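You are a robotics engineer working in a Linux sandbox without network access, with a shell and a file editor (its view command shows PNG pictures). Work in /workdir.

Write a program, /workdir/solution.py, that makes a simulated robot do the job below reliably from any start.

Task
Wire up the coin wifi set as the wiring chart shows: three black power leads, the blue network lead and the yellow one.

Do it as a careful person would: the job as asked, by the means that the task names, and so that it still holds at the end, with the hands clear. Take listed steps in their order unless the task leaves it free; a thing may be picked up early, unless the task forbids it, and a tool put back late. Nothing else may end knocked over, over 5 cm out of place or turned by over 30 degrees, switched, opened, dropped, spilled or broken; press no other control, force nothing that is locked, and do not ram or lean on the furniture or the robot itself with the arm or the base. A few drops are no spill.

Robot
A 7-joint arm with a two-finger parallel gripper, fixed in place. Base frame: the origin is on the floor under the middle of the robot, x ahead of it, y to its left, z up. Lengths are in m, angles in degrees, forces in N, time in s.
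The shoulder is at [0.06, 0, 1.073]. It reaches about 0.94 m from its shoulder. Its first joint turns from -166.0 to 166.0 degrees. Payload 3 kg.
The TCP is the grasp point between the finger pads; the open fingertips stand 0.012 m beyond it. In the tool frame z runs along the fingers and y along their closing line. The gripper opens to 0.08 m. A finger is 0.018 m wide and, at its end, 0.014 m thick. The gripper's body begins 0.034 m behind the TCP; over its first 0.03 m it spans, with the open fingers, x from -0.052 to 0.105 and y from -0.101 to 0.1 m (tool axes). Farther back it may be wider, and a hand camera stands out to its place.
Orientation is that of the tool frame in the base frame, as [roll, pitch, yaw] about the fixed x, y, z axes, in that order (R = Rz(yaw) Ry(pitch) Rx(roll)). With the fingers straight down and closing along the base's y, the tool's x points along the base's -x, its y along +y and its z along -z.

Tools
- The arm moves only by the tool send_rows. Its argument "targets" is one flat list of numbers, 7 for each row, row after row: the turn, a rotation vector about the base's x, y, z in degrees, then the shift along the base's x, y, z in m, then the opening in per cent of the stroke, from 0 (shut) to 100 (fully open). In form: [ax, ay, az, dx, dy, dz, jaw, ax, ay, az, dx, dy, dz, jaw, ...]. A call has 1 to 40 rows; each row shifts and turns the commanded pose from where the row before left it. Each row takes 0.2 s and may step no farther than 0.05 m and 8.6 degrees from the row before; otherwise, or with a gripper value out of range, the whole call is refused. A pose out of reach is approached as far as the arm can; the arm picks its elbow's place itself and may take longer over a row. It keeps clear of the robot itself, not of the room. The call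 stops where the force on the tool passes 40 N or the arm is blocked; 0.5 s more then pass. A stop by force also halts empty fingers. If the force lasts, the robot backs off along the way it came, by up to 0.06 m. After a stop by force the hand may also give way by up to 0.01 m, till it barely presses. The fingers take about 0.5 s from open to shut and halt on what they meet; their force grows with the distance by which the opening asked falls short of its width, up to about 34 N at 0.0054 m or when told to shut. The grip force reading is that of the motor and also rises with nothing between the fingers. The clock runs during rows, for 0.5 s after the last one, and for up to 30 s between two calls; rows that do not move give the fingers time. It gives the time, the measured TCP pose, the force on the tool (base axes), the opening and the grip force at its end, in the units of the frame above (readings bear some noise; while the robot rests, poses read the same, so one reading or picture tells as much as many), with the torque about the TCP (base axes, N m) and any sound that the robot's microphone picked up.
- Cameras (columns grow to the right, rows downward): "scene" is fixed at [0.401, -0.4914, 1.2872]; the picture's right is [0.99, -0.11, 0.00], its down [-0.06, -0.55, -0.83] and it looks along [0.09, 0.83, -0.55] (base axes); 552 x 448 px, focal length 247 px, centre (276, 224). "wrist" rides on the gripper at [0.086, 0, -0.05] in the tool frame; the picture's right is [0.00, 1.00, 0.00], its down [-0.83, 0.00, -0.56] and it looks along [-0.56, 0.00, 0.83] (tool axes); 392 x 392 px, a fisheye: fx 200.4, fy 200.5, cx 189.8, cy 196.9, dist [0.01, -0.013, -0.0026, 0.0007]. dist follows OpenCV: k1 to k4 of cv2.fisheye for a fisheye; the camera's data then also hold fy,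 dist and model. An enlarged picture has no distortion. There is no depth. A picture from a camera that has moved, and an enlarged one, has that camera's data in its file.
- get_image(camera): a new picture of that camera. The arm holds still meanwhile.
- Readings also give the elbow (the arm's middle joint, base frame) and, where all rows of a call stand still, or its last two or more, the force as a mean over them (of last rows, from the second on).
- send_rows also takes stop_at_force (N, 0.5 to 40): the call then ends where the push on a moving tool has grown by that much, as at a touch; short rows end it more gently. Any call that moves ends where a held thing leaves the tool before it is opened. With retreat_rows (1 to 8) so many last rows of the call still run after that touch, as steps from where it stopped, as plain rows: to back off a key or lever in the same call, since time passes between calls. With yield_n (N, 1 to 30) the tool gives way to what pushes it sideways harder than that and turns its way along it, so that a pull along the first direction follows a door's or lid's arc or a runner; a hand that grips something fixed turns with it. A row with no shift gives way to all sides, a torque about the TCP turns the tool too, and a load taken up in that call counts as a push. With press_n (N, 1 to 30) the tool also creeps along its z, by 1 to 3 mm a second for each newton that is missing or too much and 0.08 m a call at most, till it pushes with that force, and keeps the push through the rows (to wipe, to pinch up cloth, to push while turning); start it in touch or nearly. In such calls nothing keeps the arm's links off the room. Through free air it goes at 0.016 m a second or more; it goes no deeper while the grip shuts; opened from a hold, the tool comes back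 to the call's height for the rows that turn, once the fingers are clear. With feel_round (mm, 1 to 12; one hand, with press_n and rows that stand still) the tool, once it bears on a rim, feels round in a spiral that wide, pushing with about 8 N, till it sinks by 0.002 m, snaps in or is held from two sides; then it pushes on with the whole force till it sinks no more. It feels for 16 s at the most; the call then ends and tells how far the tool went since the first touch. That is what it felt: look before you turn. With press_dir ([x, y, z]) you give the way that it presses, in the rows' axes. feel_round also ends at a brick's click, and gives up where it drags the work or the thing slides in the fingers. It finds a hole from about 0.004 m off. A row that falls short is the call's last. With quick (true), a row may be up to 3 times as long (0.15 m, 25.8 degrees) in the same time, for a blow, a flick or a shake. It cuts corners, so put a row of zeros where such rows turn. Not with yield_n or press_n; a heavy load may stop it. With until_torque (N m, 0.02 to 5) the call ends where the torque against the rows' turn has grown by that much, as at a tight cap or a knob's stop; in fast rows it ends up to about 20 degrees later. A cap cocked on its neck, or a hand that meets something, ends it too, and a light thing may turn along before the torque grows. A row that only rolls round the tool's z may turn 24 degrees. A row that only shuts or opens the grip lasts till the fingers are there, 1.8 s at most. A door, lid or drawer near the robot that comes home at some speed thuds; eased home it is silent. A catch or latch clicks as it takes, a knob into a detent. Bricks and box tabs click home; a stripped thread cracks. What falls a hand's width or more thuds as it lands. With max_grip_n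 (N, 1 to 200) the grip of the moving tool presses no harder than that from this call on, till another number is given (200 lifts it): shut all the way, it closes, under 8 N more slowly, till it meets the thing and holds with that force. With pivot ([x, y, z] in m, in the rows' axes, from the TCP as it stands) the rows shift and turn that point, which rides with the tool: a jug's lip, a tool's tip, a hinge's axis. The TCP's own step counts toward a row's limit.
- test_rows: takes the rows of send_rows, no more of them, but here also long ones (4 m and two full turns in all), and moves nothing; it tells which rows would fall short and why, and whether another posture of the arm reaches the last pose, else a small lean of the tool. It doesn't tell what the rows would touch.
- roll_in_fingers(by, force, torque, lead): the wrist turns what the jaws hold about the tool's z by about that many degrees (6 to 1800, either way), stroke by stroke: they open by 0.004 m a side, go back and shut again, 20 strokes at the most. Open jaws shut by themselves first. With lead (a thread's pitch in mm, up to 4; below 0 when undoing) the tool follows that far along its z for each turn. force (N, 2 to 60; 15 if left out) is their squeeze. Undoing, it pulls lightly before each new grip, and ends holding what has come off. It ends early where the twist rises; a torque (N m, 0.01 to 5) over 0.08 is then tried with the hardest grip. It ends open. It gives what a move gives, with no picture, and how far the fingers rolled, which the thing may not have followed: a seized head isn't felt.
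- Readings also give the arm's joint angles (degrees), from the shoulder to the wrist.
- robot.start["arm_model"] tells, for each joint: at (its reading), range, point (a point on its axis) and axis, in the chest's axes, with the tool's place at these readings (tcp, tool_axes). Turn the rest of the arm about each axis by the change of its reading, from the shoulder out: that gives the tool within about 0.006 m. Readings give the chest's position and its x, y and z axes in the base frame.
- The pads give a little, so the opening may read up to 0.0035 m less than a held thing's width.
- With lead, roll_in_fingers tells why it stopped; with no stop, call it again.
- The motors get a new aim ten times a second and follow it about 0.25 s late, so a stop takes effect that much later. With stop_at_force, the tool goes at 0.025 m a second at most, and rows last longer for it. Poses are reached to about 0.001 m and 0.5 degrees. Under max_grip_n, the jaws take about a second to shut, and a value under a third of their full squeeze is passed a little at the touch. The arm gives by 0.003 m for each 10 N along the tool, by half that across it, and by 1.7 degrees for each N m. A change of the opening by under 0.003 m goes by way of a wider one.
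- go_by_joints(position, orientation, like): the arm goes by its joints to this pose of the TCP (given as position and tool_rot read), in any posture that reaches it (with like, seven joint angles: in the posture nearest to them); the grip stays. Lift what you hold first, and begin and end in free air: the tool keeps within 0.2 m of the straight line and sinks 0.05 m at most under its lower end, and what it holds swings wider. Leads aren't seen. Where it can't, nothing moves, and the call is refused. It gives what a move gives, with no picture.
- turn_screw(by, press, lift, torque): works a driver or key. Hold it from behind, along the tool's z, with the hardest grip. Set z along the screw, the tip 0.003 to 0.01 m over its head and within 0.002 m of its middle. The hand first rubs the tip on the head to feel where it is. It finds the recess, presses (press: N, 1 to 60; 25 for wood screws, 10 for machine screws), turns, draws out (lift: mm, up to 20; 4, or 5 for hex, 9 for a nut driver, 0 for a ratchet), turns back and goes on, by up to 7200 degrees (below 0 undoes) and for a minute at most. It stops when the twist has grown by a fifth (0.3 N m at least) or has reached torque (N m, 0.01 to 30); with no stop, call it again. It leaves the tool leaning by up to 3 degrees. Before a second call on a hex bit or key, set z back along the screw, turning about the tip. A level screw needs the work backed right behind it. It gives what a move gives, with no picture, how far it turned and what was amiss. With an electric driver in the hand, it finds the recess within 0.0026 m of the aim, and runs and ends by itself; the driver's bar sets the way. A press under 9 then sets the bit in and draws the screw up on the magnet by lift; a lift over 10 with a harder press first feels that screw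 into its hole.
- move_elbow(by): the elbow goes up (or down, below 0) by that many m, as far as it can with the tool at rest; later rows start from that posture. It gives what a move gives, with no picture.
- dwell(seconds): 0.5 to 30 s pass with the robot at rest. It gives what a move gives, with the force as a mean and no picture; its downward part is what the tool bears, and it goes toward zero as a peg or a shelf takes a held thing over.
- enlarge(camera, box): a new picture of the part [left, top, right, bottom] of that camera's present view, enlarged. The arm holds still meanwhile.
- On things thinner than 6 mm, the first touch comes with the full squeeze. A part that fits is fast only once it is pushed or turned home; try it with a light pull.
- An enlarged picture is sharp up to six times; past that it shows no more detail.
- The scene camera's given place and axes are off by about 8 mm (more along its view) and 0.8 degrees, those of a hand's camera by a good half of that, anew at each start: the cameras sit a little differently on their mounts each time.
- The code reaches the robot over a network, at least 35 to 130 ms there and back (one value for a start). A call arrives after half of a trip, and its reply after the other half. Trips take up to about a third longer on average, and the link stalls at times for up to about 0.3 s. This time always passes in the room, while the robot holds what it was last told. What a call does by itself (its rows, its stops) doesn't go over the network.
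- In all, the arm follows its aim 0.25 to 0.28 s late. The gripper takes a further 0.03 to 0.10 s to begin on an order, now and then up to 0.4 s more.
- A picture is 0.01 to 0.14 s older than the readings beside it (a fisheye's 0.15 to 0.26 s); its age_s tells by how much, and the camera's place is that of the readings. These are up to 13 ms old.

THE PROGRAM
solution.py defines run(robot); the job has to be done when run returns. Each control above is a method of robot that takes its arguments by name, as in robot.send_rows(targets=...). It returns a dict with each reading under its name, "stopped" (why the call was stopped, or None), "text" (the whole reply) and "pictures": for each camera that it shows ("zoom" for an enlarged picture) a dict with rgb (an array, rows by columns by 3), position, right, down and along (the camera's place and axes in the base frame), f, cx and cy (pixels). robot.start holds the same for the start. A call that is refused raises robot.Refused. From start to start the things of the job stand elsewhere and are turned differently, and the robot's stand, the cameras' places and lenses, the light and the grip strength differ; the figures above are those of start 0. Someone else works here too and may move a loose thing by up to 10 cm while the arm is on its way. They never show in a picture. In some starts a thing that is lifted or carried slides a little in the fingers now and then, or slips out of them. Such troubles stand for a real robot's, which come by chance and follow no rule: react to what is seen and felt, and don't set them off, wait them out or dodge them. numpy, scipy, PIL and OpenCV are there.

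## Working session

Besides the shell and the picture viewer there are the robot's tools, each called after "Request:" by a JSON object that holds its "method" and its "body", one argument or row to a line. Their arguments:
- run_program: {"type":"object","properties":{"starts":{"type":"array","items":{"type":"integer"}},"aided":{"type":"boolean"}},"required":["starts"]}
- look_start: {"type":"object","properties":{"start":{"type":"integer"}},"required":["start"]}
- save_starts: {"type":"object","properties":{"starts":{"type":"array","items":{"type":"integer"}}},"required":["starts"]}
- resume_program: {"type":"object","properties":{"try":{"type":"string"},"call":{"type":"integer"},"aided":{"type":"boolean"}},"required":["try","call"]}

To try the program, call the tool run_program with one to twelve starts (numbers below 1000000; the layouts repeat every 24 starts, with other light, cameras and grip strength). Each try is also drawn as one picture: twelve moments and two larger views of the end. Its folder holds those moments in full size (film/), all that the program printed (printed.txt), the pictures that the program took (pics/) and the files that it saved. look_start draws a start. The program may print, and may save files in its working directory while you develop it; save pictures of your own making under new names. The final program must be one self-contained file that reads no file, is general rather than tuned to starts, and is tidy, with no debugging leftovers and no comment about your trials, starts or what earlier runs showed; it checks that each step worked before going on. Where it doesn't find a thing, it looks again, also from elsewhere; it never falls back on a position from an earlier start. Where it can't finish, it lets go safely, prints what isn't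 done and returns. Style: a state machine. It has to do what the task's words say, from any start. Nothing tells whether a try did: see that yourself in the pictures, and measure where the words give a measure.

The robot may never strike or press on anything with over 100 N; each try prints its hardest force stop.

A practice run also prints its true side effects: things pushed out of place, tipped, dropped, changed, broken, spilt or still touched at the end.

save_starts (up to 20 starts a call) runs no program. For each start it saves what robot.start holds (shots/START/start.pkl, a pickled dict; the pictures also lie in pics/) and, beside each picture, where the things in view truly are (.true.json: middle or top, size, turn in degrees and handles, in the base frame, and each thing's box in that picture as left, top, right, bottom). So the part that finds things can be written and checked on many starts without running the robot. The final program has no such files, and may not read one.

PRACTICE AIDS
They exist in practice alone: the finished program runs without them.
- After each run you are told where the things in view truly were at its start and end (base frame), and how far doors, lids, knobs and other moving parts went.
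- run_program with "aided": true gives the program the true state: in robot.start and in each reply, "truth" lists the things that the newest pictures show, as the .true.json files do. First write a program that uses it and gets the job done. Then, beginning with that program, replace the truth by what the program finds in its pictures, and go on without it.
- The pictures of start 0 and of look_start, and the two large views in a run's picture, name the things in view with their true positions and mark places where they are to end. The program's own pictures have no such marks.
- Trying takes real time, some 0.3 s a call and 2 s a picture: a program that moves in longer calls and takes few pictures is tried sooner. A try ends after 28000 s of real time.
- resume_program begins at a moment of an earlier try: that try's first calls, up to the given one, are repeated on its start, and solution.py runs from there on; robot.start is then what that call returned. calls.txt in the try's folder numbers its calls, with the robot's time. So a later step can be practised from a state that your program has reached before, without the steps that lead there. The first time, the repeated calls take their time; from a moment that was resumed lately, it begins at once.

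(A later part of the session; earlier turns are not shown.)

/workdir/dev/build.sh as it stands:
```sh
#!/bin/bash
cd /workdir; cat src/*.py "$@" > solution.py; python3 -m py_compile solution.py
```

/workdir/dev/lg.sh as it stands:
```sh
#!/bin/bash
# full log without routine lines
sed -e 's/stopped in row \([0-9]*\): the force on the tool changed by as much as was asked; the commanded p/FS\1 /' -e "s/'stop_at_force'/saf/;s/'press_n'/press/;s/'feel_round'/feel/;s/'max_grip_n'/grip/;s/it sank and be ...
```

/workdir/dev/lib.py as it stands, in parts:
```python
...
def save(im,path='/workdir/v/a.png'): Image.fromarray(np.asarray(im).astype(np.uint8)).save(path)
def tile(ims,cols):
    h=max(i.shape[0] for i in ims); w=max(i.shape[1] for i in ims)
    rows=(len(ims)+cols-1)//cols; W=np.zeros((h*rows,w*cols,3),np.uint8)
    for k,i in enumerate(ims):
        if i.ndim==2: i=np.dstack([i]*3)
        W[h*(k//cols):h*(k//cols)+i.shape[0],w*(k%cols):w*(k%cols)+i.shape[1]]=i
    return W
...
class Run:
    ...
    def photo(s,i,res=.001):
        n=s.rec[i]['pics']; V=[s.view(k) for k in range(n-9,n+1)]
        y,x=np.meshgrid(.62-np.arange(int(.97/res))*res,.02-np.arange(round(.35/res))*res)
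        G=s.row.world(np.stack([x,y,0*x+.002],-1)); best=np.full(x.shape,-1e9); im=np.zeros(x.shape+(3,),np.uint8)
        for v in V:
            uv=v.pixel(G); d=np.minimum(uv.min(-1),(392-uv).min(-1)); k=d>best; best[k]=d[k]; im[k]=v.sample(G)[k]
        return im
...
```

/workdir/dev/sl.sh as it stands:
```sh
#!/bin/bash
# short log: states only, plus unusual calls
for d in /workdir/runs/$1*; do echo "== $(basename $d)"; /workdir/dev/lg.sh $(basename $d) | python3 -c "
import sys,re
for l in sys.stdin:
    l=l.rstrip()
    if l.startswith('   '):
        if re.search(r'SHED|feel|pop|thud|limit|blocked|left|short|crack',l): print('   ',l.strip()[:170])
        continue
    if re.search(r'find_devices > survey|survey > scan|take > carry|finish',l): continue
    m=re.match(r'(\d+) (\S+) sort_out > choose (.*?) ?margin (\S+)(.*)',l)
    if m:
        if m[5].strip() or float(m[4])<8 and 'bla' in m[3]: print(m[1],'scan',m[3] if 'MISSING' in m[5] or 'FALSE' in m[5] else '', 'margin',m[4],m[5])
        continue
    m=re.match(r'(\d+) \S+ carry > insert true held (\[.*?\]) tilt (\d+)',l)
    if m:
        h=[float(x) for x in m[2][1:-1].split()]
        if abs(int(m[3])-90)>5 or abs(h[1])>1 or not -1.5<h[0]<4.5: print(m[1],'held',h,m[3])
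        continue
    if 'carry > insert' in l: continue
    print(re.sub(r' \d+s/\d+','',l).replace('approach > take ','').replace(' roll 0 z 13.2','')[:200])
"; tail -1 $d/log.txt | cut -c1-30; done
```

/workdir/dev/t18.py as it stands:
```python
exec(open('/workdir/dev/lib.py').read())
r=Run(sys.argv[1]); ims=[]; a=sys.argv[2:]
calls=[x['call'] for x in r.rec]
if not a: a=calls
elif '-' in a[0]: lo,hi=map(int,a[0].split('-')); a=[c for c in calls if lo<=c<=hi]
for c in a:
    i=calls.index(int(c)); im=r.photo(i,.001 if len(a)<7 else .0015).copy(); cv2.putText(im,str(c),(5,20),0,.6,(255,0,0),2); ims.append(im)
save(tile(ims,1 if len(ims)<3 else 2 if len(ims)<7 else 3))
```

Request:
{"method": "run_program", "body": {
  "starts": [31,32,41,25],
  "aided": true
}}

```text
start 31: the program ran to its end; ended at 156 s after 124 calls; force stops 0; side effects: none; picture: runs/021_start31/film.png
truly, at the start (base frame, m): power lead middle [0.143, 0.647, 0.744]; power plug middle [0.243, 0.526, 0.746], turned -143.0 degrees; power plug middle [0.275, 0.55, 0.746], turned -143.0 degrees; power lead middle [0.377, 0.293, 0.744]; power plug middle [0.221, 0.351, 0.746], turned 58.0 degrees; power plug middle [0.244, 0.372, 0.746], turned 69.0 degrees; power lead middle [-0.047, 0.552, 0.742]; power plug middle [0.067, 0.438, 0.746], turned -128.0 degrees; power plug middle [0.092, 0.47, 0.746], turned -128.0 degrees; blue network lead middle [0.118, 0.609, 0.742]; blue network plug middle [0.188, 0.467, 0.746], turned -146.0 degrees; blue network plug middle [0.222, 0.489, 0.746], turned -146.0 degrees; yellow network lead middle [0.343, 0.332, 0.743]; yellow network plug middle [0.276, 0.421, 0.746], turned 22.0 degrees; yellow network plug middle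 [0.312, 0.446, 0.746], turned 29.0 degrees
truly, at the end (base frame, m): power lead middle [0.215, 0.443, 0.749]; power plug middle [0.202, 0.641, 0.766], turned -45.0 degrees; power plug middle [0.336, 0.22, 0.746], turned -144.0 degrees; power lead middle [0.378, 0.291, 0.744]; power plug middle [0.213, 0.328, 0.746], turned 73.0 degrees; power plug middle [0.244, 0.372, 0.747], turned 69.0 degrees; power lead middle [-0.048, 0.551, 0.742]; power plug middle [0.067, 0.437, 0.746], turned -124.0 degrees; power plug middle [0.092, 0.47, 0.746], turned -128.0 degrees; blue network lead middle [0.118, 0.609, 0.742]; blue network plug middle [0.188, 0.467, 0.746], turned -147.0 degrees; blue network plug middle [0.222, 0.489, 0.746], turned -146.0 degrees; yellow network lead middle [0.343, 0.332, 0.743]; yellow network plug middle [0.276, 0.421, 0.746], turned 22.0 degrees; yellow network plug middle [0.312, 0.446, 0.746], turned 29.0 degrees
plugged 1 tries [0, 0, 1, 0, 0]

start 32: the program ran to its end; ended at 180 s after 146 calls; force stops 0; side effects: none; picture: runs/021_start32/film.png
truly, at the start (base frame, m): power lead middle [0.56, 0.326, 0.742]; power plug middle [0.523, 0.169, 0.746], turned 174.0 degrees; power plug middle [0.563, 0.165, 0.746], turned 174.0 degrees; power lead middle [0.53, -0.206, 0.742]; power plug middle [0.436, -0.074, 0.746], turned 30.0 degrees; power plug middle [0.459, -0.062, 0.746], turned 29.0 degrees; power lead middle [0.488, 0.179, 0.745]; power plug middle [0.407, 0.042, 0.746], turned 158.0 degrees; power plug middle [0.445, 0.027, 0.746], turned 158.0 degrees; blue network lead middle [0.399, 0.317, 0.742]; blue network plug middle [0.418, 0.16, 0.746], turned -166.0 degrees; blue network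 plug middle [0.457, 0.169, 0.746], turned -166.0 degrees; yellow network lead middle [0.539, -0.079, 0.743]; yellow network plug middle [0.513, 0.031, 0.746], turned 4.0 degrees; yellow network plug middle [0.553, 0.035, 0.746], turned 3.0 degrees
truly, at the end (base frame, m): power lead middle [0.478, 0.235, 0.75]; power plug middle [0.41, 0.426, 0.746], turned -178.0 degrees; power plug middle [0.596, 0.11, 0.766], turned -90.0 degrees; power lead middle [0.518, -0.215, 0.742]; power plug middle [0.4, -0.101, 0.746], turned 40.0 degrees; power plug middle [0.46, -0.062, 0.746], turned 30.0 degrees; power lead middle [0.493, 0.178, 0.745]; power plug middle [0.409, 0.043, 0.746], turned 153.0 degrees; power plug middle [0.445, 0.027, 0.746], turned 159.0 degrees; blue network lead middle [0.399, 0.317, 0.742]; blue network plug middle [0.418, 0.16, 0.746], turned -166.0 degrees; blue network plug middle [0.456, 0.169, 0.746], turned -166.0 degrees; yellow network lead middle [0.539, -0.079, 0.743]; yellow network plug middle [0.513, 0.031, 0.746], turned 4.0 degrees; yellow network plug middle [0.553, 0.035, 0.746], turned 3.0 degrees
plugged 1 tries [1, 1, 0, 0, 0]

start 41: the program ran to its end; ended at 264 s after 191 calls; force stops 0; side effects: none; picture: runs/021_start41/film.png
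truly, at the start (base frame, m): power lead middle [0.212, 0.665, 0.742]; power plug middle [0.355, 0.59, 0.746], turned -110.0 degrees; power plug middle [0.369, 0.628, 0.746], turned -110.0 degrees; power lead middle [0.569, 0.346, 0.743]; power plug middle [0.407, 0.386, 0.746], turned 65.0 degrees; power plug middle [0.43, 0.414, 0.746], turned 77.0 degrees; power lead middle [0.12, 0.601, 0.742]; power plug middle [0.232, 0.484, 0.746], turned -129.0 degrees; power plug middle [0.257, 0.515, 0.746], turned -129.0 degrees; blue network lead middle [0.322, 0.631, 0.746]; blue network plug middle [0.354, 0.478, 0.746], turned -158.0 degrees; blue network plug middle [0.391, 0.492, 0.746], turned -158.0 degrees; yellow network lead middle [0.56, 0.378, 0.745]; yellow network plug middle [0.48, 0.454, 0.746], turned 32.0 degrees; yellow network plug middle [0.507, 0.481, 0.746], turned 34.0 degrees
truly, at the end (base frame, m): power lead middle [0.363, 0.506, 0.75]; power plug middle [0.379, 0.676, 0.766], turned -45.0 degrees; power plug middle [0.454, 0.323, 0.746], turned 49.0 degrees; power lead middle [0.624, 0.306, 0.749]; power plug middle [0.738, 0.317, 0.766], turned -45.0 degrees; power plug middle [0.431, 0.415, 0.746], turned 79.0 degrees; power lead middle [0.116, 0.593, 0.742]; power plug middle [0.232, 0.484, 0.746], turned -129.0 degrees; power plug middle [0.257, 0.513, 0.746], turned -116.0 degrees; blue network lead middle [0.313, 0.628, 0.743]; blue network plug middle [0.353, 0.478, 0.746], turned -155.0 degrees; blue network plug middle [0.391, 0.493, 0.747], turned -159.0 degrees; yellow network lead middle [0.56, 0.377, 0.744]; yellow network plug middle [0.48, 0.454, 0.746], turned 32.0 degrees; yellow network plug middle [0.507, 0.481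, 0.746], turned 34.0 degrees
plugged 2 tries [1, 0, 2, 0, 0]

start 25: the program ran to its end; ended at 258 s after 190 calls; force stops 0; side effects: none; picture: runs/021_start25/film.png
truly, at the start (base frame, m): power lead middle [0.255, 0.695, 0.743]; power plug middle [0.364, 0.576, 0.746], turned -130.0 degrees; power plug middle [0.39, 0.606, 0.746], turned -130.0 degrees; power lead middle [0.581, 0.304, 0.742]; power plug middle [0.443, 0.389, 0.746], turned 51.0 degrees; power plug middle [0.468, 0.42, 0.746], turned 51.0 degrees; power lead middle [0.149, 0.658, 0.742]; power plug middle [0.257, 0.538, 0.746], turned -131.0 degrees; power plug middle [0.283, 0.569, 0.746], turned -131.0 degrees; blue network lead middle [0.33, 0.607, 0.742]; blue network plug middle [0.44, 0.493, 0.746], turned -129.0 degrees; blue network plug middle [0.465, 0.524, 0.746], turned -129.0 degrees; yellow network lead middle [0.611, 0.403, 0.743]; yellow network plug middle [0.505, 0.444, 0.746], turned 59.0 degrees; yellow network plug middle [0.526, 0.478, 0.746], turned 59.0 degrees
truly, at the end (base frame, m): power lead middle [0.352, 0.524, 0.764]; power plug middle [0.379, 0.676, 0.766], turned 135.0 degrees; power plug middle [0.54, 0.365, 0.746], turned -127.0 degrees; power lead middle [0.607, 0.213, 0.746]; power plug middle [0.488, 0.353, 0.746], turned 39.0 degrees; power plug middle [0.738, 0.317, 0.766], turned -45.0 degrees; power lead middle [0.147, 0.654, 0.742]; power plug middle [0.257, 0.538, 0.746], turned -130.0 degrees; power plug middle [0.283, 0.566, 0.746], turned -123.0 degrees; blue network lead middle [0.329, 0.605, 0.742]; blue network plug middle [0.439, 0.491, 0.746], turned -124.0 degrees; blue network plug middle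 [0.465, 0.524, 0.746], turned -127.0 degrees; yellow network lead middle [0.611, 0.403, 0.743]; yellow network plug middle [0.505, 0.444, 0.746], turned 59.0 degrees; yellow network plug middle [0.526, 0.478, 0.746], turned 59.0 degrees
plugged 2 tries [1, 0, 2, 0, 0]
```

```bash
cd /workdir && for s in 31 32 41 25; do grep -a 'landing\|SHED' runs/021_start$s/log.txt | cut -c1-120; done; grep -a '@' runs/021_start41/log.txt | cut -c1-120 | tail -14; python3 - <<'EOF'
exec(open('/workdir/dev/lib.py').read())
ims=[]
for s in (31,32,41,25):
    r=Run(f'021_start{s}'); ims+=[r.photo(len(r.rec)-2,.0015),r.photo(len(r.rec)-1,.0015)]
save(tile(ims,2))
EOF
```

```text
105 138s/179 hoist > insert landing bla(-170,-220,-93|-3.78)
126 162s/208 hoist > insert landing bla(-180,530,96|-3.12)
172 245s/302 hoist > insert landing bla(-170,-120,-94|-4.87)
171 243s/302 hoist > insert landing bla(-130,-90,-88|-3.34)
   @  [-168.    11.5  615.9] [85. -0.  0.] [([-167.0, 15.0, 608.0], 90), ([-190.0, -35.0, 49.0], 5)] 66
   @  [-167.3  -60.3  615.9] [85. -0.  0.] [([-167.0, -56.0, 608.0], 90), ([-186.0, -118.0, 49.0], 3)] 67
   @  [-160.9   16.8  560.8] [85. -0. -0.] [([-161.0, 20.0, 553.0], 90), ([-183.0, -59.0, 21.0], 29)] 68
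   @  [-153.8   93.3  505.5] [85. -0. -0.] [([-153.0, 97.0, 497.0], 90), ([-174.0, -63.0, 14.0], 55)] 69
   @  [-148.3  168.6  450. ] [85. -0. -0.] [([-148.0, 172.0, 442.0], 90), ([-230.0, -141.0, 11.0], 67)] 70
   @  [-141.6  245.5  395.4] [85. -0. -0.] [([-141.0, 249.0, 387.0], 90)] 71
   @  [-135.3  321.8  339.8] [85. -0. -0.] [([-135.0, 325.0, 331.0], 90)] 72
   @  [-101.6  295.3  283.3] [38. -0.  0.] [([-99.0, 297.0, 275.0], 90)] 73
   @  [-81.6 279.5 135.9] [10. -0.  0.] [([-79.0, 280.0, 127.0], 90)] 74
   @  [-74.9 275.4  60.1] [ 0.  0. -0.] [([-72.0, 276.0, 52.0], 90)] 75
   @  [-36.6 273.7  32.7] [0. 0. 0.] [([-33.0, 274.0, 24.0], 90)] 76
   @  [-35.6 275.5  33.4] [-0. -1. -0.] [([-32.0, 275.0, 25.0], 90)] 77
   @  [-35.  275.2  33.4] [0. 0. 0.] [([-32.0, 275.0, 25.0], 90)] 78
   @  [-35.7 274.6  33.2] [ 0.  0. -0.] [([-32.0, 274.0, 24.0], 90)] 79
```

View /workdir/v/a.png

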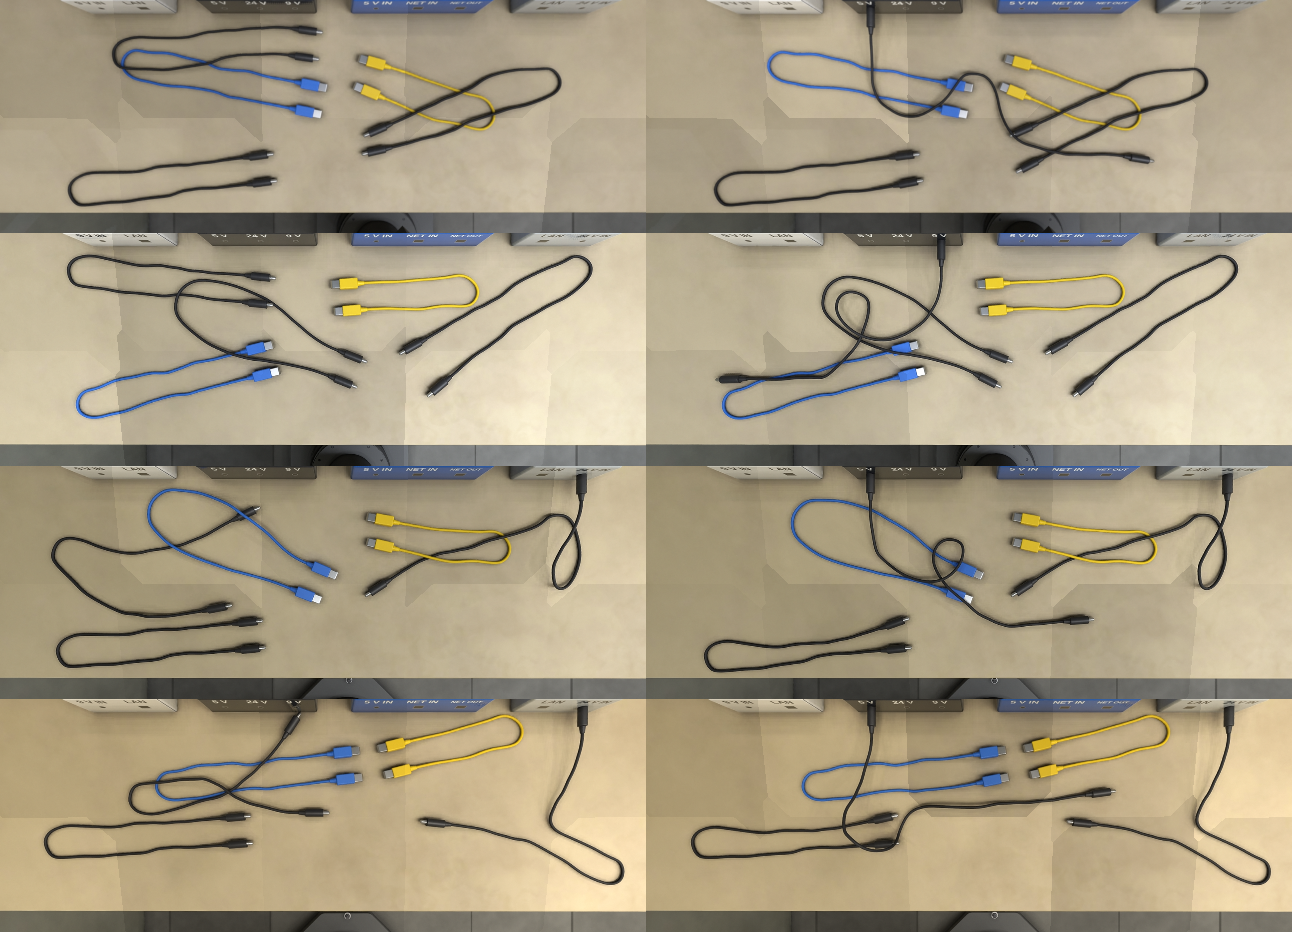

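```bash
cd /workdir && dev/build.sh dev/p_run.py
```

```text
(no output)
```

Request:
{"method": "run_program", "body": {
  "starts": [31,32,41,35,36,37],
  "aided": true
}}

```text
start 31: the program ran to its end; ended at 884 s after 611 calls; force stops 0; side effects: none; picture: runs/022_start31/film.png
truly, at the start (base frame, m): power lead middle [0.143, 0.647, 0.744]; power plug middle [0.243, 0.526, 0.746], turned -143.0 degrees; power plug middle [0.275, 0.55, 0.746], turned -143.0 degrees; power lead middle [0.377, 0.293, 0.744]; power plug middle [0.221, 0.351, 0.746], turned 58.0 degrees; power plug middle [0.244, 0.372, 0.746], turned 69.0 degrees; power lead middle [-0.047, 0.552, 0.742]; power plug middle [0.067, 0.438, 0.746], turned -128.0 degrees; power plug middle [0.092, 0.47, 0.746], turned -128.0 degrees; blue network lead middle [0.118, 0.609, 0.742]; blue network plug middle [0.188, 0.467, 0.746], turned -146.0 degrees; blue network plug middle [0.222, 0.489, 0.746], turned -146.0 degrees; yellow network lead middle [0.343, 0.332, 0.743]; yellow network plug middle [0.276, 0.421, 0.746], turned 22.0 degrees; yellow network plug middle [0.312, 0.446, 0.746], turned 29.0 degrees
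truly, at the end (base frame, m): power lead middle [0.204, 0.462, 0.748]; power plug middle [0.202, 0.641, 0.766], turned -45.0 degrees; power plug middle [0.354, 0.489, 0.766], turned -44.0 degrees; power lead middle [0.347, 0.386, 0.755]; power plug middle [0.238, 0.605, 0.766], turned 136.0 degrees; power plug middle [0.561, 0.282, 0.766], turned -46.0 degrees; power lead middle [0.072, 0.568, 0.749]; power plug middle [0.273, 0.57, 0.766], turned -45.0 degrees; power plug middle [0.078, 0.764, 0.766], turned -45.0 degrees; blue network lead middle [0.175, 0.528, 0.757]; blue network plug middle [0.122, 0.723, 0.766], turned -45.0 degrees; blue network plug middle [0.398, 0.448, 0.765], turned -45.0 degrees; yellow network lead middle [0.404, 0.289, 0.752]; yellow network plug middle [0.44, 0.405, 0.766], turned -45.0 degrees; yellow network plug middle [0.523, 0.323, 0.766], turned -45.0 degrees
plugged 10 tries [2, 2, 2, 4, 5]

start 32: the program ran to its end; ended at 1439 s after 986 calls; force stops 1, the hardest at 40 N; side effects: none; picture: runs/022_start32/film.png
truly, at the start (base frame, m): power lead middle [0.56, 0.326, 0.742]; power plug middle [0.523, 0.169, 0.746], turned 174.0 degrees; power plug middle [0.563, 0.165, 0.746], turned 174.0 degrees; power lead middle [0.53, -0.206, 0.742]; power plug middle [0.436, -0.074, 0.746], turned 30.0 degrees; power plug middle [0.459, -0.062, 0.746], turned 29.0 degrees; power lead middle [0.488, 0.179, 0.745]; power plug middle [0.407, 0.042, 0.746], turned 158.0 degrees; power plug middle [0.445, 0.027, 0.746], turned 158.0 degrees; blue network lead middle [0.399, 0.317, 0.742]; blue network plug middle [0.418, 0.16, 0.746], turned -166.0 degrees; blue network plug middle [0.457, 0.169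, 0.746], turned -166.0 degrees; yellow network lead middle [0.539, -0.079, 0.743]; yellow network plug middle [0.513, 0.031, 0.746], turned 4.0 degrees; yellow network plug middle [0.553, 0.035, 0.746], turned 3.0 degrees
truly, at the end (base frame, m): power lead middle [0.533, 0.139, 0.755]; power plug middle [0.596, -0.005, 0.766], turned 90.0 degrees; power plug middle [0.596, 0.11, 0.765], turned -91.0 degrees; power lead middle [0.508, -0.078, 0.757]; power plug middle [0.596, 0.16, 0.766], turned 91.0 degrees; power plug middle [0.596, -0.298, 0.766], turned -90.0 degrees; power lead middle [0.55, 0.245, 0.76]; power plug middle [0.596, 0.385, 0.766], turned -90.0 degrees; power plug middle [0.596, 0.209, 0.765], turned 94.0 degrees; blue network lead middle [0.481, 0.131, 0.752]; blue network plug middle [0.598, -0.065, 0.766], turned -91.0 degrees; blue network plug middle [0.598, 0.325, 0.766], turned -90.0 degrees; yellow network lead middle [0.46, -0.171, 0.753]; yellow network plug middle [0.408, -0.035, 0.751], turned 66.0 degrees; yellow network plug middle [0.598, -0.242, 0.766], turned -90.0 degrees
STUCK
plugged 9 tries [4, 3, 4, 2, 13]

start 41: the program ran to its end; ended at 833 s after 567 calls; force stops 0; side effects: none; picture: runs/022_start41/film.png
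truly, at the start (base frame, m): power lead middle [0.212, 0.665, 0.742]; power plug middle [0.355, 0.59, 0.746], turned -110.0 degrees; power plug middle [0.369, 0.628, 0.746], turned -110.0 degrees; power lead middle [0.569, 0.346, 0.743]; power plug middle [0.407, 0.386, 0.746], turned 65.0 degrees; power plug middle [0.43, 0.414, 0.746], turned 77.0 degrees; power lead middle [0.12, 0.601, 0.742]; power plug middle [0.232, 0.484, 0.746], turned -129.0 degrees; power plug middle [0.257, 0.515, 0.746], turned -129.0 degrees; blue network lead middle [0.322, 0.631, 0.746]; blue network plug middle [0.354, 0.478, 0.746], turned -158.0 degrees; blue network plug middle [0.391, 0.492, 0.746], turned -158.0 degrees; yellow network lead middle [0.56, 0.378, 0.745]; yellow network plug middle [0.48, 0.454, 0.746], turned 32.0 degrees; yellow network plug middle [0.507, 0.481, 0.746], turned 34.0 degrees
truly, at the end (base frame, m): power lead middle [0.37, 0.51, 0.75]; power plug middle [0.379, 0.676, 0.766], turned -45.0 degrees; power plug middle [0.531, 0.524, 0.766], turned -45.0 degrees; power lead middle [0.528, 0.424, 0.76]; power plug middle [0.738, 0.317, 0.766], turned -46.0 degrees; power plug middle [0.415, 0.641, 0.766], turned 137.0 degrees; power lead middle [0.247, 0.611, 0.749]; power plug middle [0.45, 0.606, 0.766], turned -45.0 degrees; power plug middle [0.255, 0.8, 0.766], turned -45.0 degrees; blue network lead middle [0.363, 0.542, 0.757]; blue network plug middle [0.575, 0.483, 0.766], turned -45.0 degrees; blue network plug middle [0.299, 0.759, 0.766], turned -45.0 degrees; yellow network lead middle [0.578, 0.326, 0.753]; yellow network plug middle [0.617, 0.441, 0.765], turned -45.0 degrees; yellow network plug middle [0.7, 0.358, 0.766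], turned -45.0 degrees
plugged 10 tries [3, 2, 4, 2, 2]

start 35: the program ran to its end; ended at 932 s after 599 calls; force stops 0; side effects: none; picture: runs/022_start35/film.png
truly, at the start (base frame, m): power lead middle [0.137, 0.555, 0.746]; power plug middle [0.267, 0.464, 0.746], turned 52.0 degrees; power plug middle [0.288, 0.5, 0.746], turned 68.0 degrees; power lead middle [0.442, 0.25, 0.742]; power plug middle [0.348, 0.381, 0.746], turned 29.0 degrees; power plug middle [0.383, 0.4, 0.746], turned 29.0 degrees; power lead middle [0.204, 0.378, 0.742]; power plug middle [0.312, 0.276, 0.746], turned -148.0 degrees; power plug middle [0.346, 0.297, 0.746], turned -148.0 degrees; blue network lead middle [0.081, 0.568, 0.743]; blue network plug middle [0.166, 0.43, 0.746], turned -141.0 degrees; blue network plug middle [0.175, 0.45, 0.746], turned -141.0 degrees; yellow network lead middle [0.487, 0.212, 0.744]; yellow network plug middle [0.409, 0.295, 0.746], turned 34.0 degrees; yellow network plug middle [0.443, 0.317, 0.746], turned 34.0 degrees
truly, at the end (base frame, m): power lead middle [0.193, 0.473, 0.751]; power plug middle [0.379, 0.464, 0.765], turned 135.0 degrees; power plug middle [0.185, 0.658, 0.765], turned 135.0 degrees; power lead middle [0.439, 0.27, 0.752]; power plug middle [0.344, 0.499, 0.766], turned -44.0 degrees; power plug middle [0.667, 0.176, 0.766], turned -45.0 degrees; power lead middle [0.293, 0.341, 0.749]; power plug middle [0.46, 0.383, 0.766], turned -45.0 degrees; power plug middle [0.308, 0.535, 0.766], turned -45.0 degrees; blue network lead middle [0.174, 0.365, 0.747]; blue network plug middle [0.283, 0.285, 0.749], turned 158.0 degrees; blue network plug middle [0.309, 0.485, 0.748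], turned 90.0 degrees; yellow network lead middle [0.486, 0.211, 0.744]; yellow network plug middle [0.409, 0.295, 0.746], turned 32.0 degrees; yellow network plug middle [0.443, 0.317, 0.746], turned 34.0 degrees
STUCK
plugged 6 tries [2, 2, 2, 9, 0]

start 36: the program ran to its end; ended at 880 s after 637 calls; force stops 0; side effects: none; picture: runs/022_start36/film.png
truly, at the start (base frame, m): power lead middle [0.159, 0.653, 0.742]; power plug middle [0.282, 0.549, 0.746], turned -121.0 degrees; power plug middle [0.305, 0.582, 0.746], turned -119.0 degrees; power lead middle [0.33, 0.28, 0.742]; power plug middle [0.23, 0.406, 0.746], turned 31.0 degrees; power plug middle [0.264, 0.427, 0.746], turned 31.0 degrees; power lead middle [0.018, 0.505, 0.732]; power plug middle [0.14, 0.4, 0.746], turned -120.0 degrees; power plug middle [0.161, 0.435, 0.746], turned -121.0 degrees; blue network lead middle [0.064, 0.622, 0.742]; blue network plug middle [0.177, 0.508, 0.746], turned -131.0 degrees; blue network plug middle [0.197, 0.543, 0.746], turned -123.0 degrees; yellow network lead middle [0.403, 0.387, 0.743]; yellow network plug middle [0.333, 0.476, 0.746], turned 28.0 degrees; yellow network plug middle [0.368, 0.495, 0.746], turned 28.0 degrees
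truly, at the end (base frame, m): power lead middle [0.228, 0.515, 0.755]; power plug middle [0.39, 0.524, 0.766], turned 132.0 degrees; power plug middle [0.238, 0.676, 0.766], turned -45.0 degrees; power lead middle [0.366, 0.409, 0.748]; power plug middle [0.273, 0.641, 0.766], turned -45.0 degrees; power plug middle [0.597, 0.317, 0.765], turned -46.0 degrees; power lead middle [0.117, 0.595, 0.75]; power plug middle [0.308, 0.606, 0.766], turned -45.0 degrees; power plug middle [0.114, 0.8, 0.766], turned -44.0 degrees; blue network lead middle [0.238, 0.561, 0.763]; blue network plug middle [0.158, 0.758, 0.766], turned -44.0 degrees; blue network plug middle [0.433, 0.483, 0.766], turned -47.0 degrees; yellow network lead middle [0.45, 0.319, 0.761]; yellow network plug middle [0.559, 0.358, 0.766], turned 135.0 degrees; yellow network plug middle [0.476, 0.44, 0.765], turned 135.0 degrees
plugged 10 tries [2, 2, 5, 3, 3]

start 37: the program ran to its end; ended at 1040 s after 745 calls; force stops 0; side effects: none; picture: runs/022_start37/film.png
truly, at the start (base frame, m): power lead middle [0.25, 0.675, 0.742]; power plug middle [0.315, 0.527, 0.746], turned -149.0 degrees; power plug middle [0.35, 0.548, 0.746], turned -149.0 degrees; power lead middle [0.527, 0.338, 0.742]; power plug middle [0.367, 0.365, 0.746], turned 66.0 degrees; power plug middle [0.377, 0.38, 0.746], turned 87.0 degrees; power lead middle [0.136, 0.471, 0.742]; power plug middle [0.258, 0.365, 0.746], turned -124.0 degrees; power plug middle [0.28, 0.399, 0.746], turned -124.0 degrees; blue network lead middle [0.207, 0.57, 0.742]; blue network plug middle [0.294, 0.438, 0.746], turned -139.0 degrees; blue network plug middle [0.325, 0.464, 0.746], turned -139.0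 degrees; yellow network lead middle [0.529, 0.411, 0.743]; yellow network plug middle [0.468, 0.472, 0.746], turned 24.0 degrees; yellow network plug middle [0.42, 0.47, 0.746], turned 67.0 degrees
truly, at the end (base frame, m): power lead middle [0.381, 0.445, 0.747]; power plug middle [0.379, 0.606, 0.766], turned -45.0 degrees; power plug middle [0.531, 0.453, 0.765], turned -44.0 degrees; power lead middle [0.525, 0.355, 0.758]; power plug middle [0.738, 0.247, 0.766], turned -46.0 degrees; power plug middle [0.414, 0.57, 0.766], turned -44.0 degrees; power lead middle [0.249, 0.531, 0.749]; power plug middle [0.45, 0.535, 0.766], turned -45.0 degrees; power plug middle [0.255, 0.729, 0.766], turned -44.0 degrees; blue network lead middle [0.373, 0.458, 0.762]; blue network plug middle [0.299, 0.687, 0.766], turned -42.0 degrees; blue network plug middle [0.469, 0.36, 0.755], turned -21.0 degrees; yellow network lead middle [0.529, 0.411, 0.743]; yellow network plug middle [0.468, 0.472, 0.746], turned 24.0 degrees; yellow network plug middle [0.42, 0.47, 0.746], turned 67.0 degrees
STUCK
plugged 7 tries [6, 2, 4, 10, 0]
```

```bash
cd /workdir; sed -i "s/print(m\[1\],'scan',m\[3\] if 'MISSING' in m\[5\] or 'FALSE' in m\[5\] else '', /print(m[1],'scan',/" dev/sl.sh; dev/sl.sh 022_start35 | cut -c1-130; python3 dev/t18.py 022_start35
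```

```text
== 022_start35
48 bla(-56,127,74|0.70) -> aerial 24 V cost 2.7  roll -8 z 16.4
91 bla(-52,265,-68|0.69) -> modem 9 V cost 2.7  roll 8 z 16.4
126 bla(-94,255,-83|0.66) -> hub 9 V cost 1.7  roll 4 z 15.5
167 bla(-154,80,-104|0.71) -> hub 5 V cost 0.1 
206 bla(-90,137,73|0.66) -> hub 24 V cost 1.7  roll -4 z 15.5
248 bla(-193,92,-100|0.67) -> timer 5 V cost 0.1 
289 pinch > choose blu(-188,304,-99|0.58) s 138 at [-169.1  467.2] gap 0.0146
297 pinch > shift blu(-170,293,-93|0.92) s 150 at [-141.7  467.7] gap 0.0032
305 shift > scan to blu(-240,270,-106|-0.79) at [-191.   436.8]
318 scan margin 25.0  SIDE [[-216.7, 322.8]]
322 approach > choose blu(-184,296,-61|0.82) -> modem LAN cost 3.3  roll 0 z 16.6
337 pinch > scan blu(-223,325,-37|0.52) s 21 at [-256.8  358.1] gap 0.0796
351 scan margin 25.0  SIDE [[-216.7, 322.8]]
361 pinch > shift blu(-184,296,-61|0.79) s 42 at [-214.3  357.5] gap 0.0036
368 shift > scan to blu(-190,250,-87|-1.45) at [-193.6  311.5]
    369 send {} [-95.2 120.6 367.8] F [ 0.3 -0.1  0.2] 0.0799  thud
381 scan margin 25.0  SIDE [[-252.8, 327.7]] MISSING
381 choose > scan
394 scan > check_socket ['hub 9 V']
403 check_socket > try_hold
421 scan margin 25.0  RAISED [([-252.8, 327.7, 9.4], 93)] MISSING
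425 blu(-254,326,126|0.86) -> modem LAN cost 0.3 
434 take > hoist gap 0.011 held [-1.6  0.  -7.5]
443 hoist > lay_down landing blu(-210,-40,-99|-0.59)
449 lay_down > scan to blu(-200,390,96|-0.38) at [-201.1  390.2]
462 scan margin 25.0  RAISED [([-206.1, 397.0, 9.4], 90)]
466 blu(-211,53,-9|0.70) -> modem LAN cost 0.1 
476 take > hoist gap 0.0113 held [ 2.   0.  -7.7]
483 hoist > lay_down landing blu(-210,-40,-99|-0.59)
489 lay_down > scan to blu(-160,430,87|-0.74) at [-160.2  429.9]
502 scan margin 25.0  SIDE [[-172.1, 422.5]] RAISED [([-209.8, 49.8, 9.4], 92)]
506 blu(-173,422,140|0.98) -> modem LAN cost 0.1 
    SHED [-171.2  421.8  121.2] [139.9  54.8  -0.3]
518 take > hoist gap 0.0113 held [ 1.5  0.  -6.9]
527 hoist > lay_down landing blu(-210,-40,-99|-0.59)
533 lay_down > scan to blu(-220,400,101|-0.66) at [-220.7  399.8]
547 scan margin 25.0  SIDE [[-204.8, 40.6]] RAISED [([-225.9, 399.9, 9.4], 88)]
551 blu(-206,41,-101|0.98) -> modem LAN cost 0.1 
    SHED [-205.8   43.2  120.6] [-100.5   55.     0.2]
563 take > hoist gap 0.0114 held [ 1.7  0.  -7.3]
570 hoist > lay_down landing blu(-210,-40,-99|-0.59)
    583 send {grip: 200} [-133.3  283.3  394.9] F [-0.5  0.6  0.4] 0.0243  thud
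585 lay_down > scan to blu(-110,320,66|-1.98) at [-133.3  283.3]
599 sort_out > None blu(-211,115,23|0.93) blu(-49,241,-44|0.86) yel(-74,23,79|0.92) yel(-113,31,77|0.92)  margin 25.0 SIDE [[-206.
599 931s/1104 sort_out > None 
```

View /workdir/v/a.png

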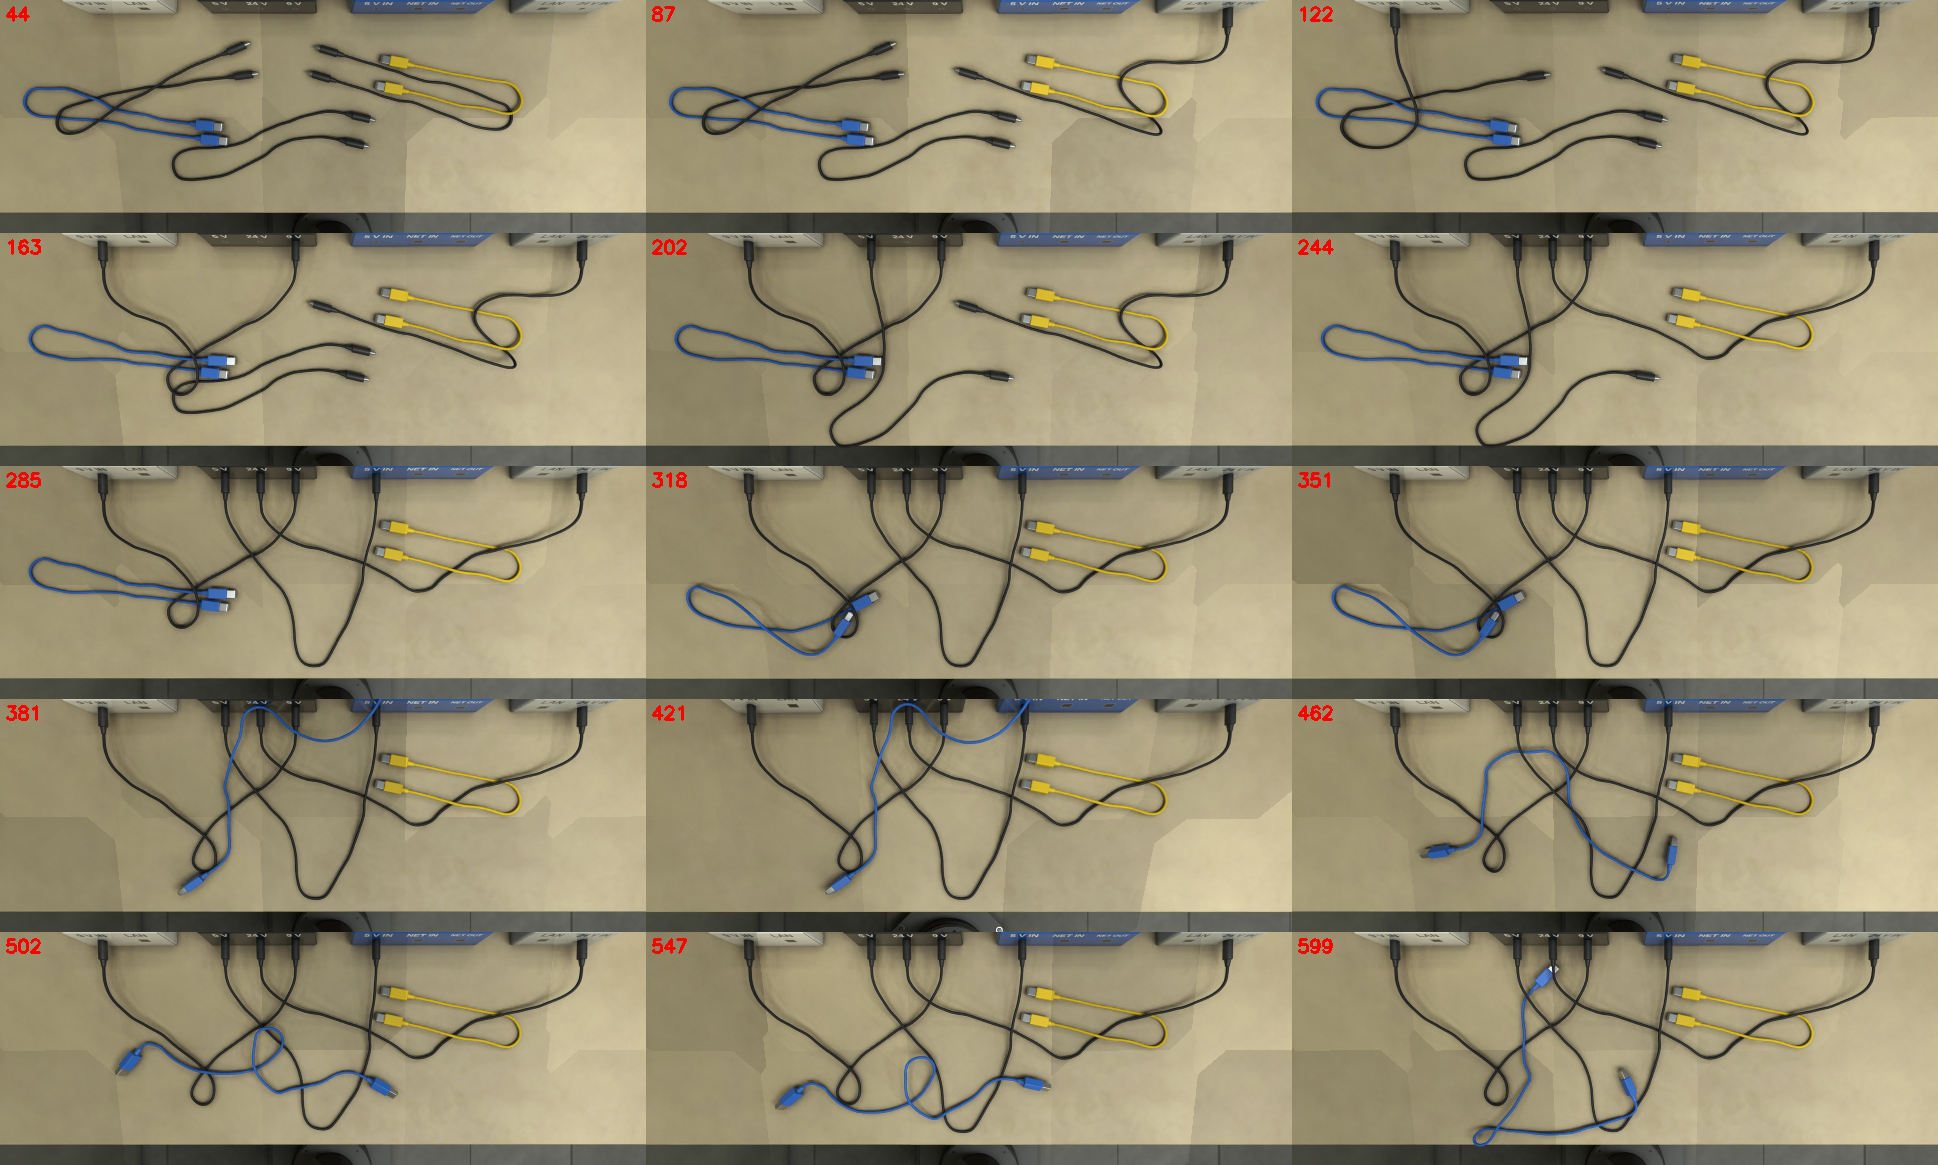

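```bash
cd /workdir && ls && wc -l src/*.py && ls dev && ls -d tries/* 2>/dev/null | tail -20; cat dev/sl.sh dev/lg.sh dev/build.sh
```

```text
__pycache__
dev
old
pics
runs
shots
solution.py
src
start0
v
  120 src/a_base.py
   61 src/b_coarse.py
  120 src/c_arm.py
  111 src/d_sockets.py
  192 src/e_sheet.py
  150 src/f_cables.py
  234 src/g_plan.py
  552 src/h_job.py
 1540 total
build.sh
cam.py
ed.py
lg.sh
lib.py
mkres.py
mont.py
p_cal.py
p_run.py
p_survey.py
p_x1.py
p_x2.py
p_x3.py
p_x4.py
p_x5.py
p_x6.py
p_x7.py
p_x8.py
p_x9.py
rowq.json
sl.sh
t1.py
t10.py
t11.py
t12.py
t13.py
t14.py
t15.py
t16.py
t17.py
t18.py
t19.py
t2.py
t20.py
t21.py
t22.py
t23.py
t24.py
t25.py
t26.py
t3.py
t4.py
t5.py
t6.py
t7.py
t8.py
t9.py
tmp.py
#!/bin/bash
# short log: states only, plus unusual calls
for d in /workdir/runs/$1*; do echo "== $(basename $d)"; /workdir/dev/lg.sh $(basename $d) | python3 -c "
import sys,re
for l in sys.stdin:
    l=l.rstrip()
    if l.startswith('   '):
        if re.search(r'SHED|feel|pop|thud|limit|blocked|left|short|crack',l): print('   ',l.strip()[:170])
        continue
    if re.search(r'find_devices > survey|survey > scan|take > carry|finish',l): continue
    m=re.match(r'(\d+) (\S+) sort_out > choose (.*?) ?margin (\S+)(.*)',l)
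    if m:
        if m[5].strip() or float(m[4])<8 and 'bla' in m[3]: print(m[1],'scan','margin',m[4],m[5])
        continue
    m=re.match(r'(\d+) \S+ carry > insert true held (\[.*?\]) tilt (\d+)',l)
    if m:
        h=[float(x) for x in m[2][1:-1].split()]
        if abs(int(m[3])-90)>5 or abs(h[1])>1 or not -1.5<h[0]<4.5: print(m[1],'held',h,m[3])
        continue
    if 'carry > insert' in l: continue
    print(re.sub(r' \d+s/\d+','',l).replace('approach > take ','').replace(' roll 0 z 13.2','')[:200])
"; tail -1 $d/log.txt | cut -c1-30; done
#!/bin/bash
# full log without routine lines
sed -e 's/stopped in row \([0-9]*\): the force on the tool changed by as much as was asked; the commanded p/FS\1 /' -e "s/'stop_at_force'/saf/;s/'press_n'/press/;s/'feel_round'/feel/;s/'max_grip_n'/grip/;s/it sank and bears again, or is held from two sides; the commanded pose/sank/;s/| in \[.*\]\( margin\)/\1/" /workdir/runs/$1*/log.txt | grep -v -e 'insert > try_hold' -e 'try_hold > scan' -e 'make_way > app' -e 'grip: 200} .* 0.0[278][0-9]*  $'
#!/bin/bash
cd /workdir; cat src/*.py "$@" > solution.py; python3 -m py_compile solution.py
```

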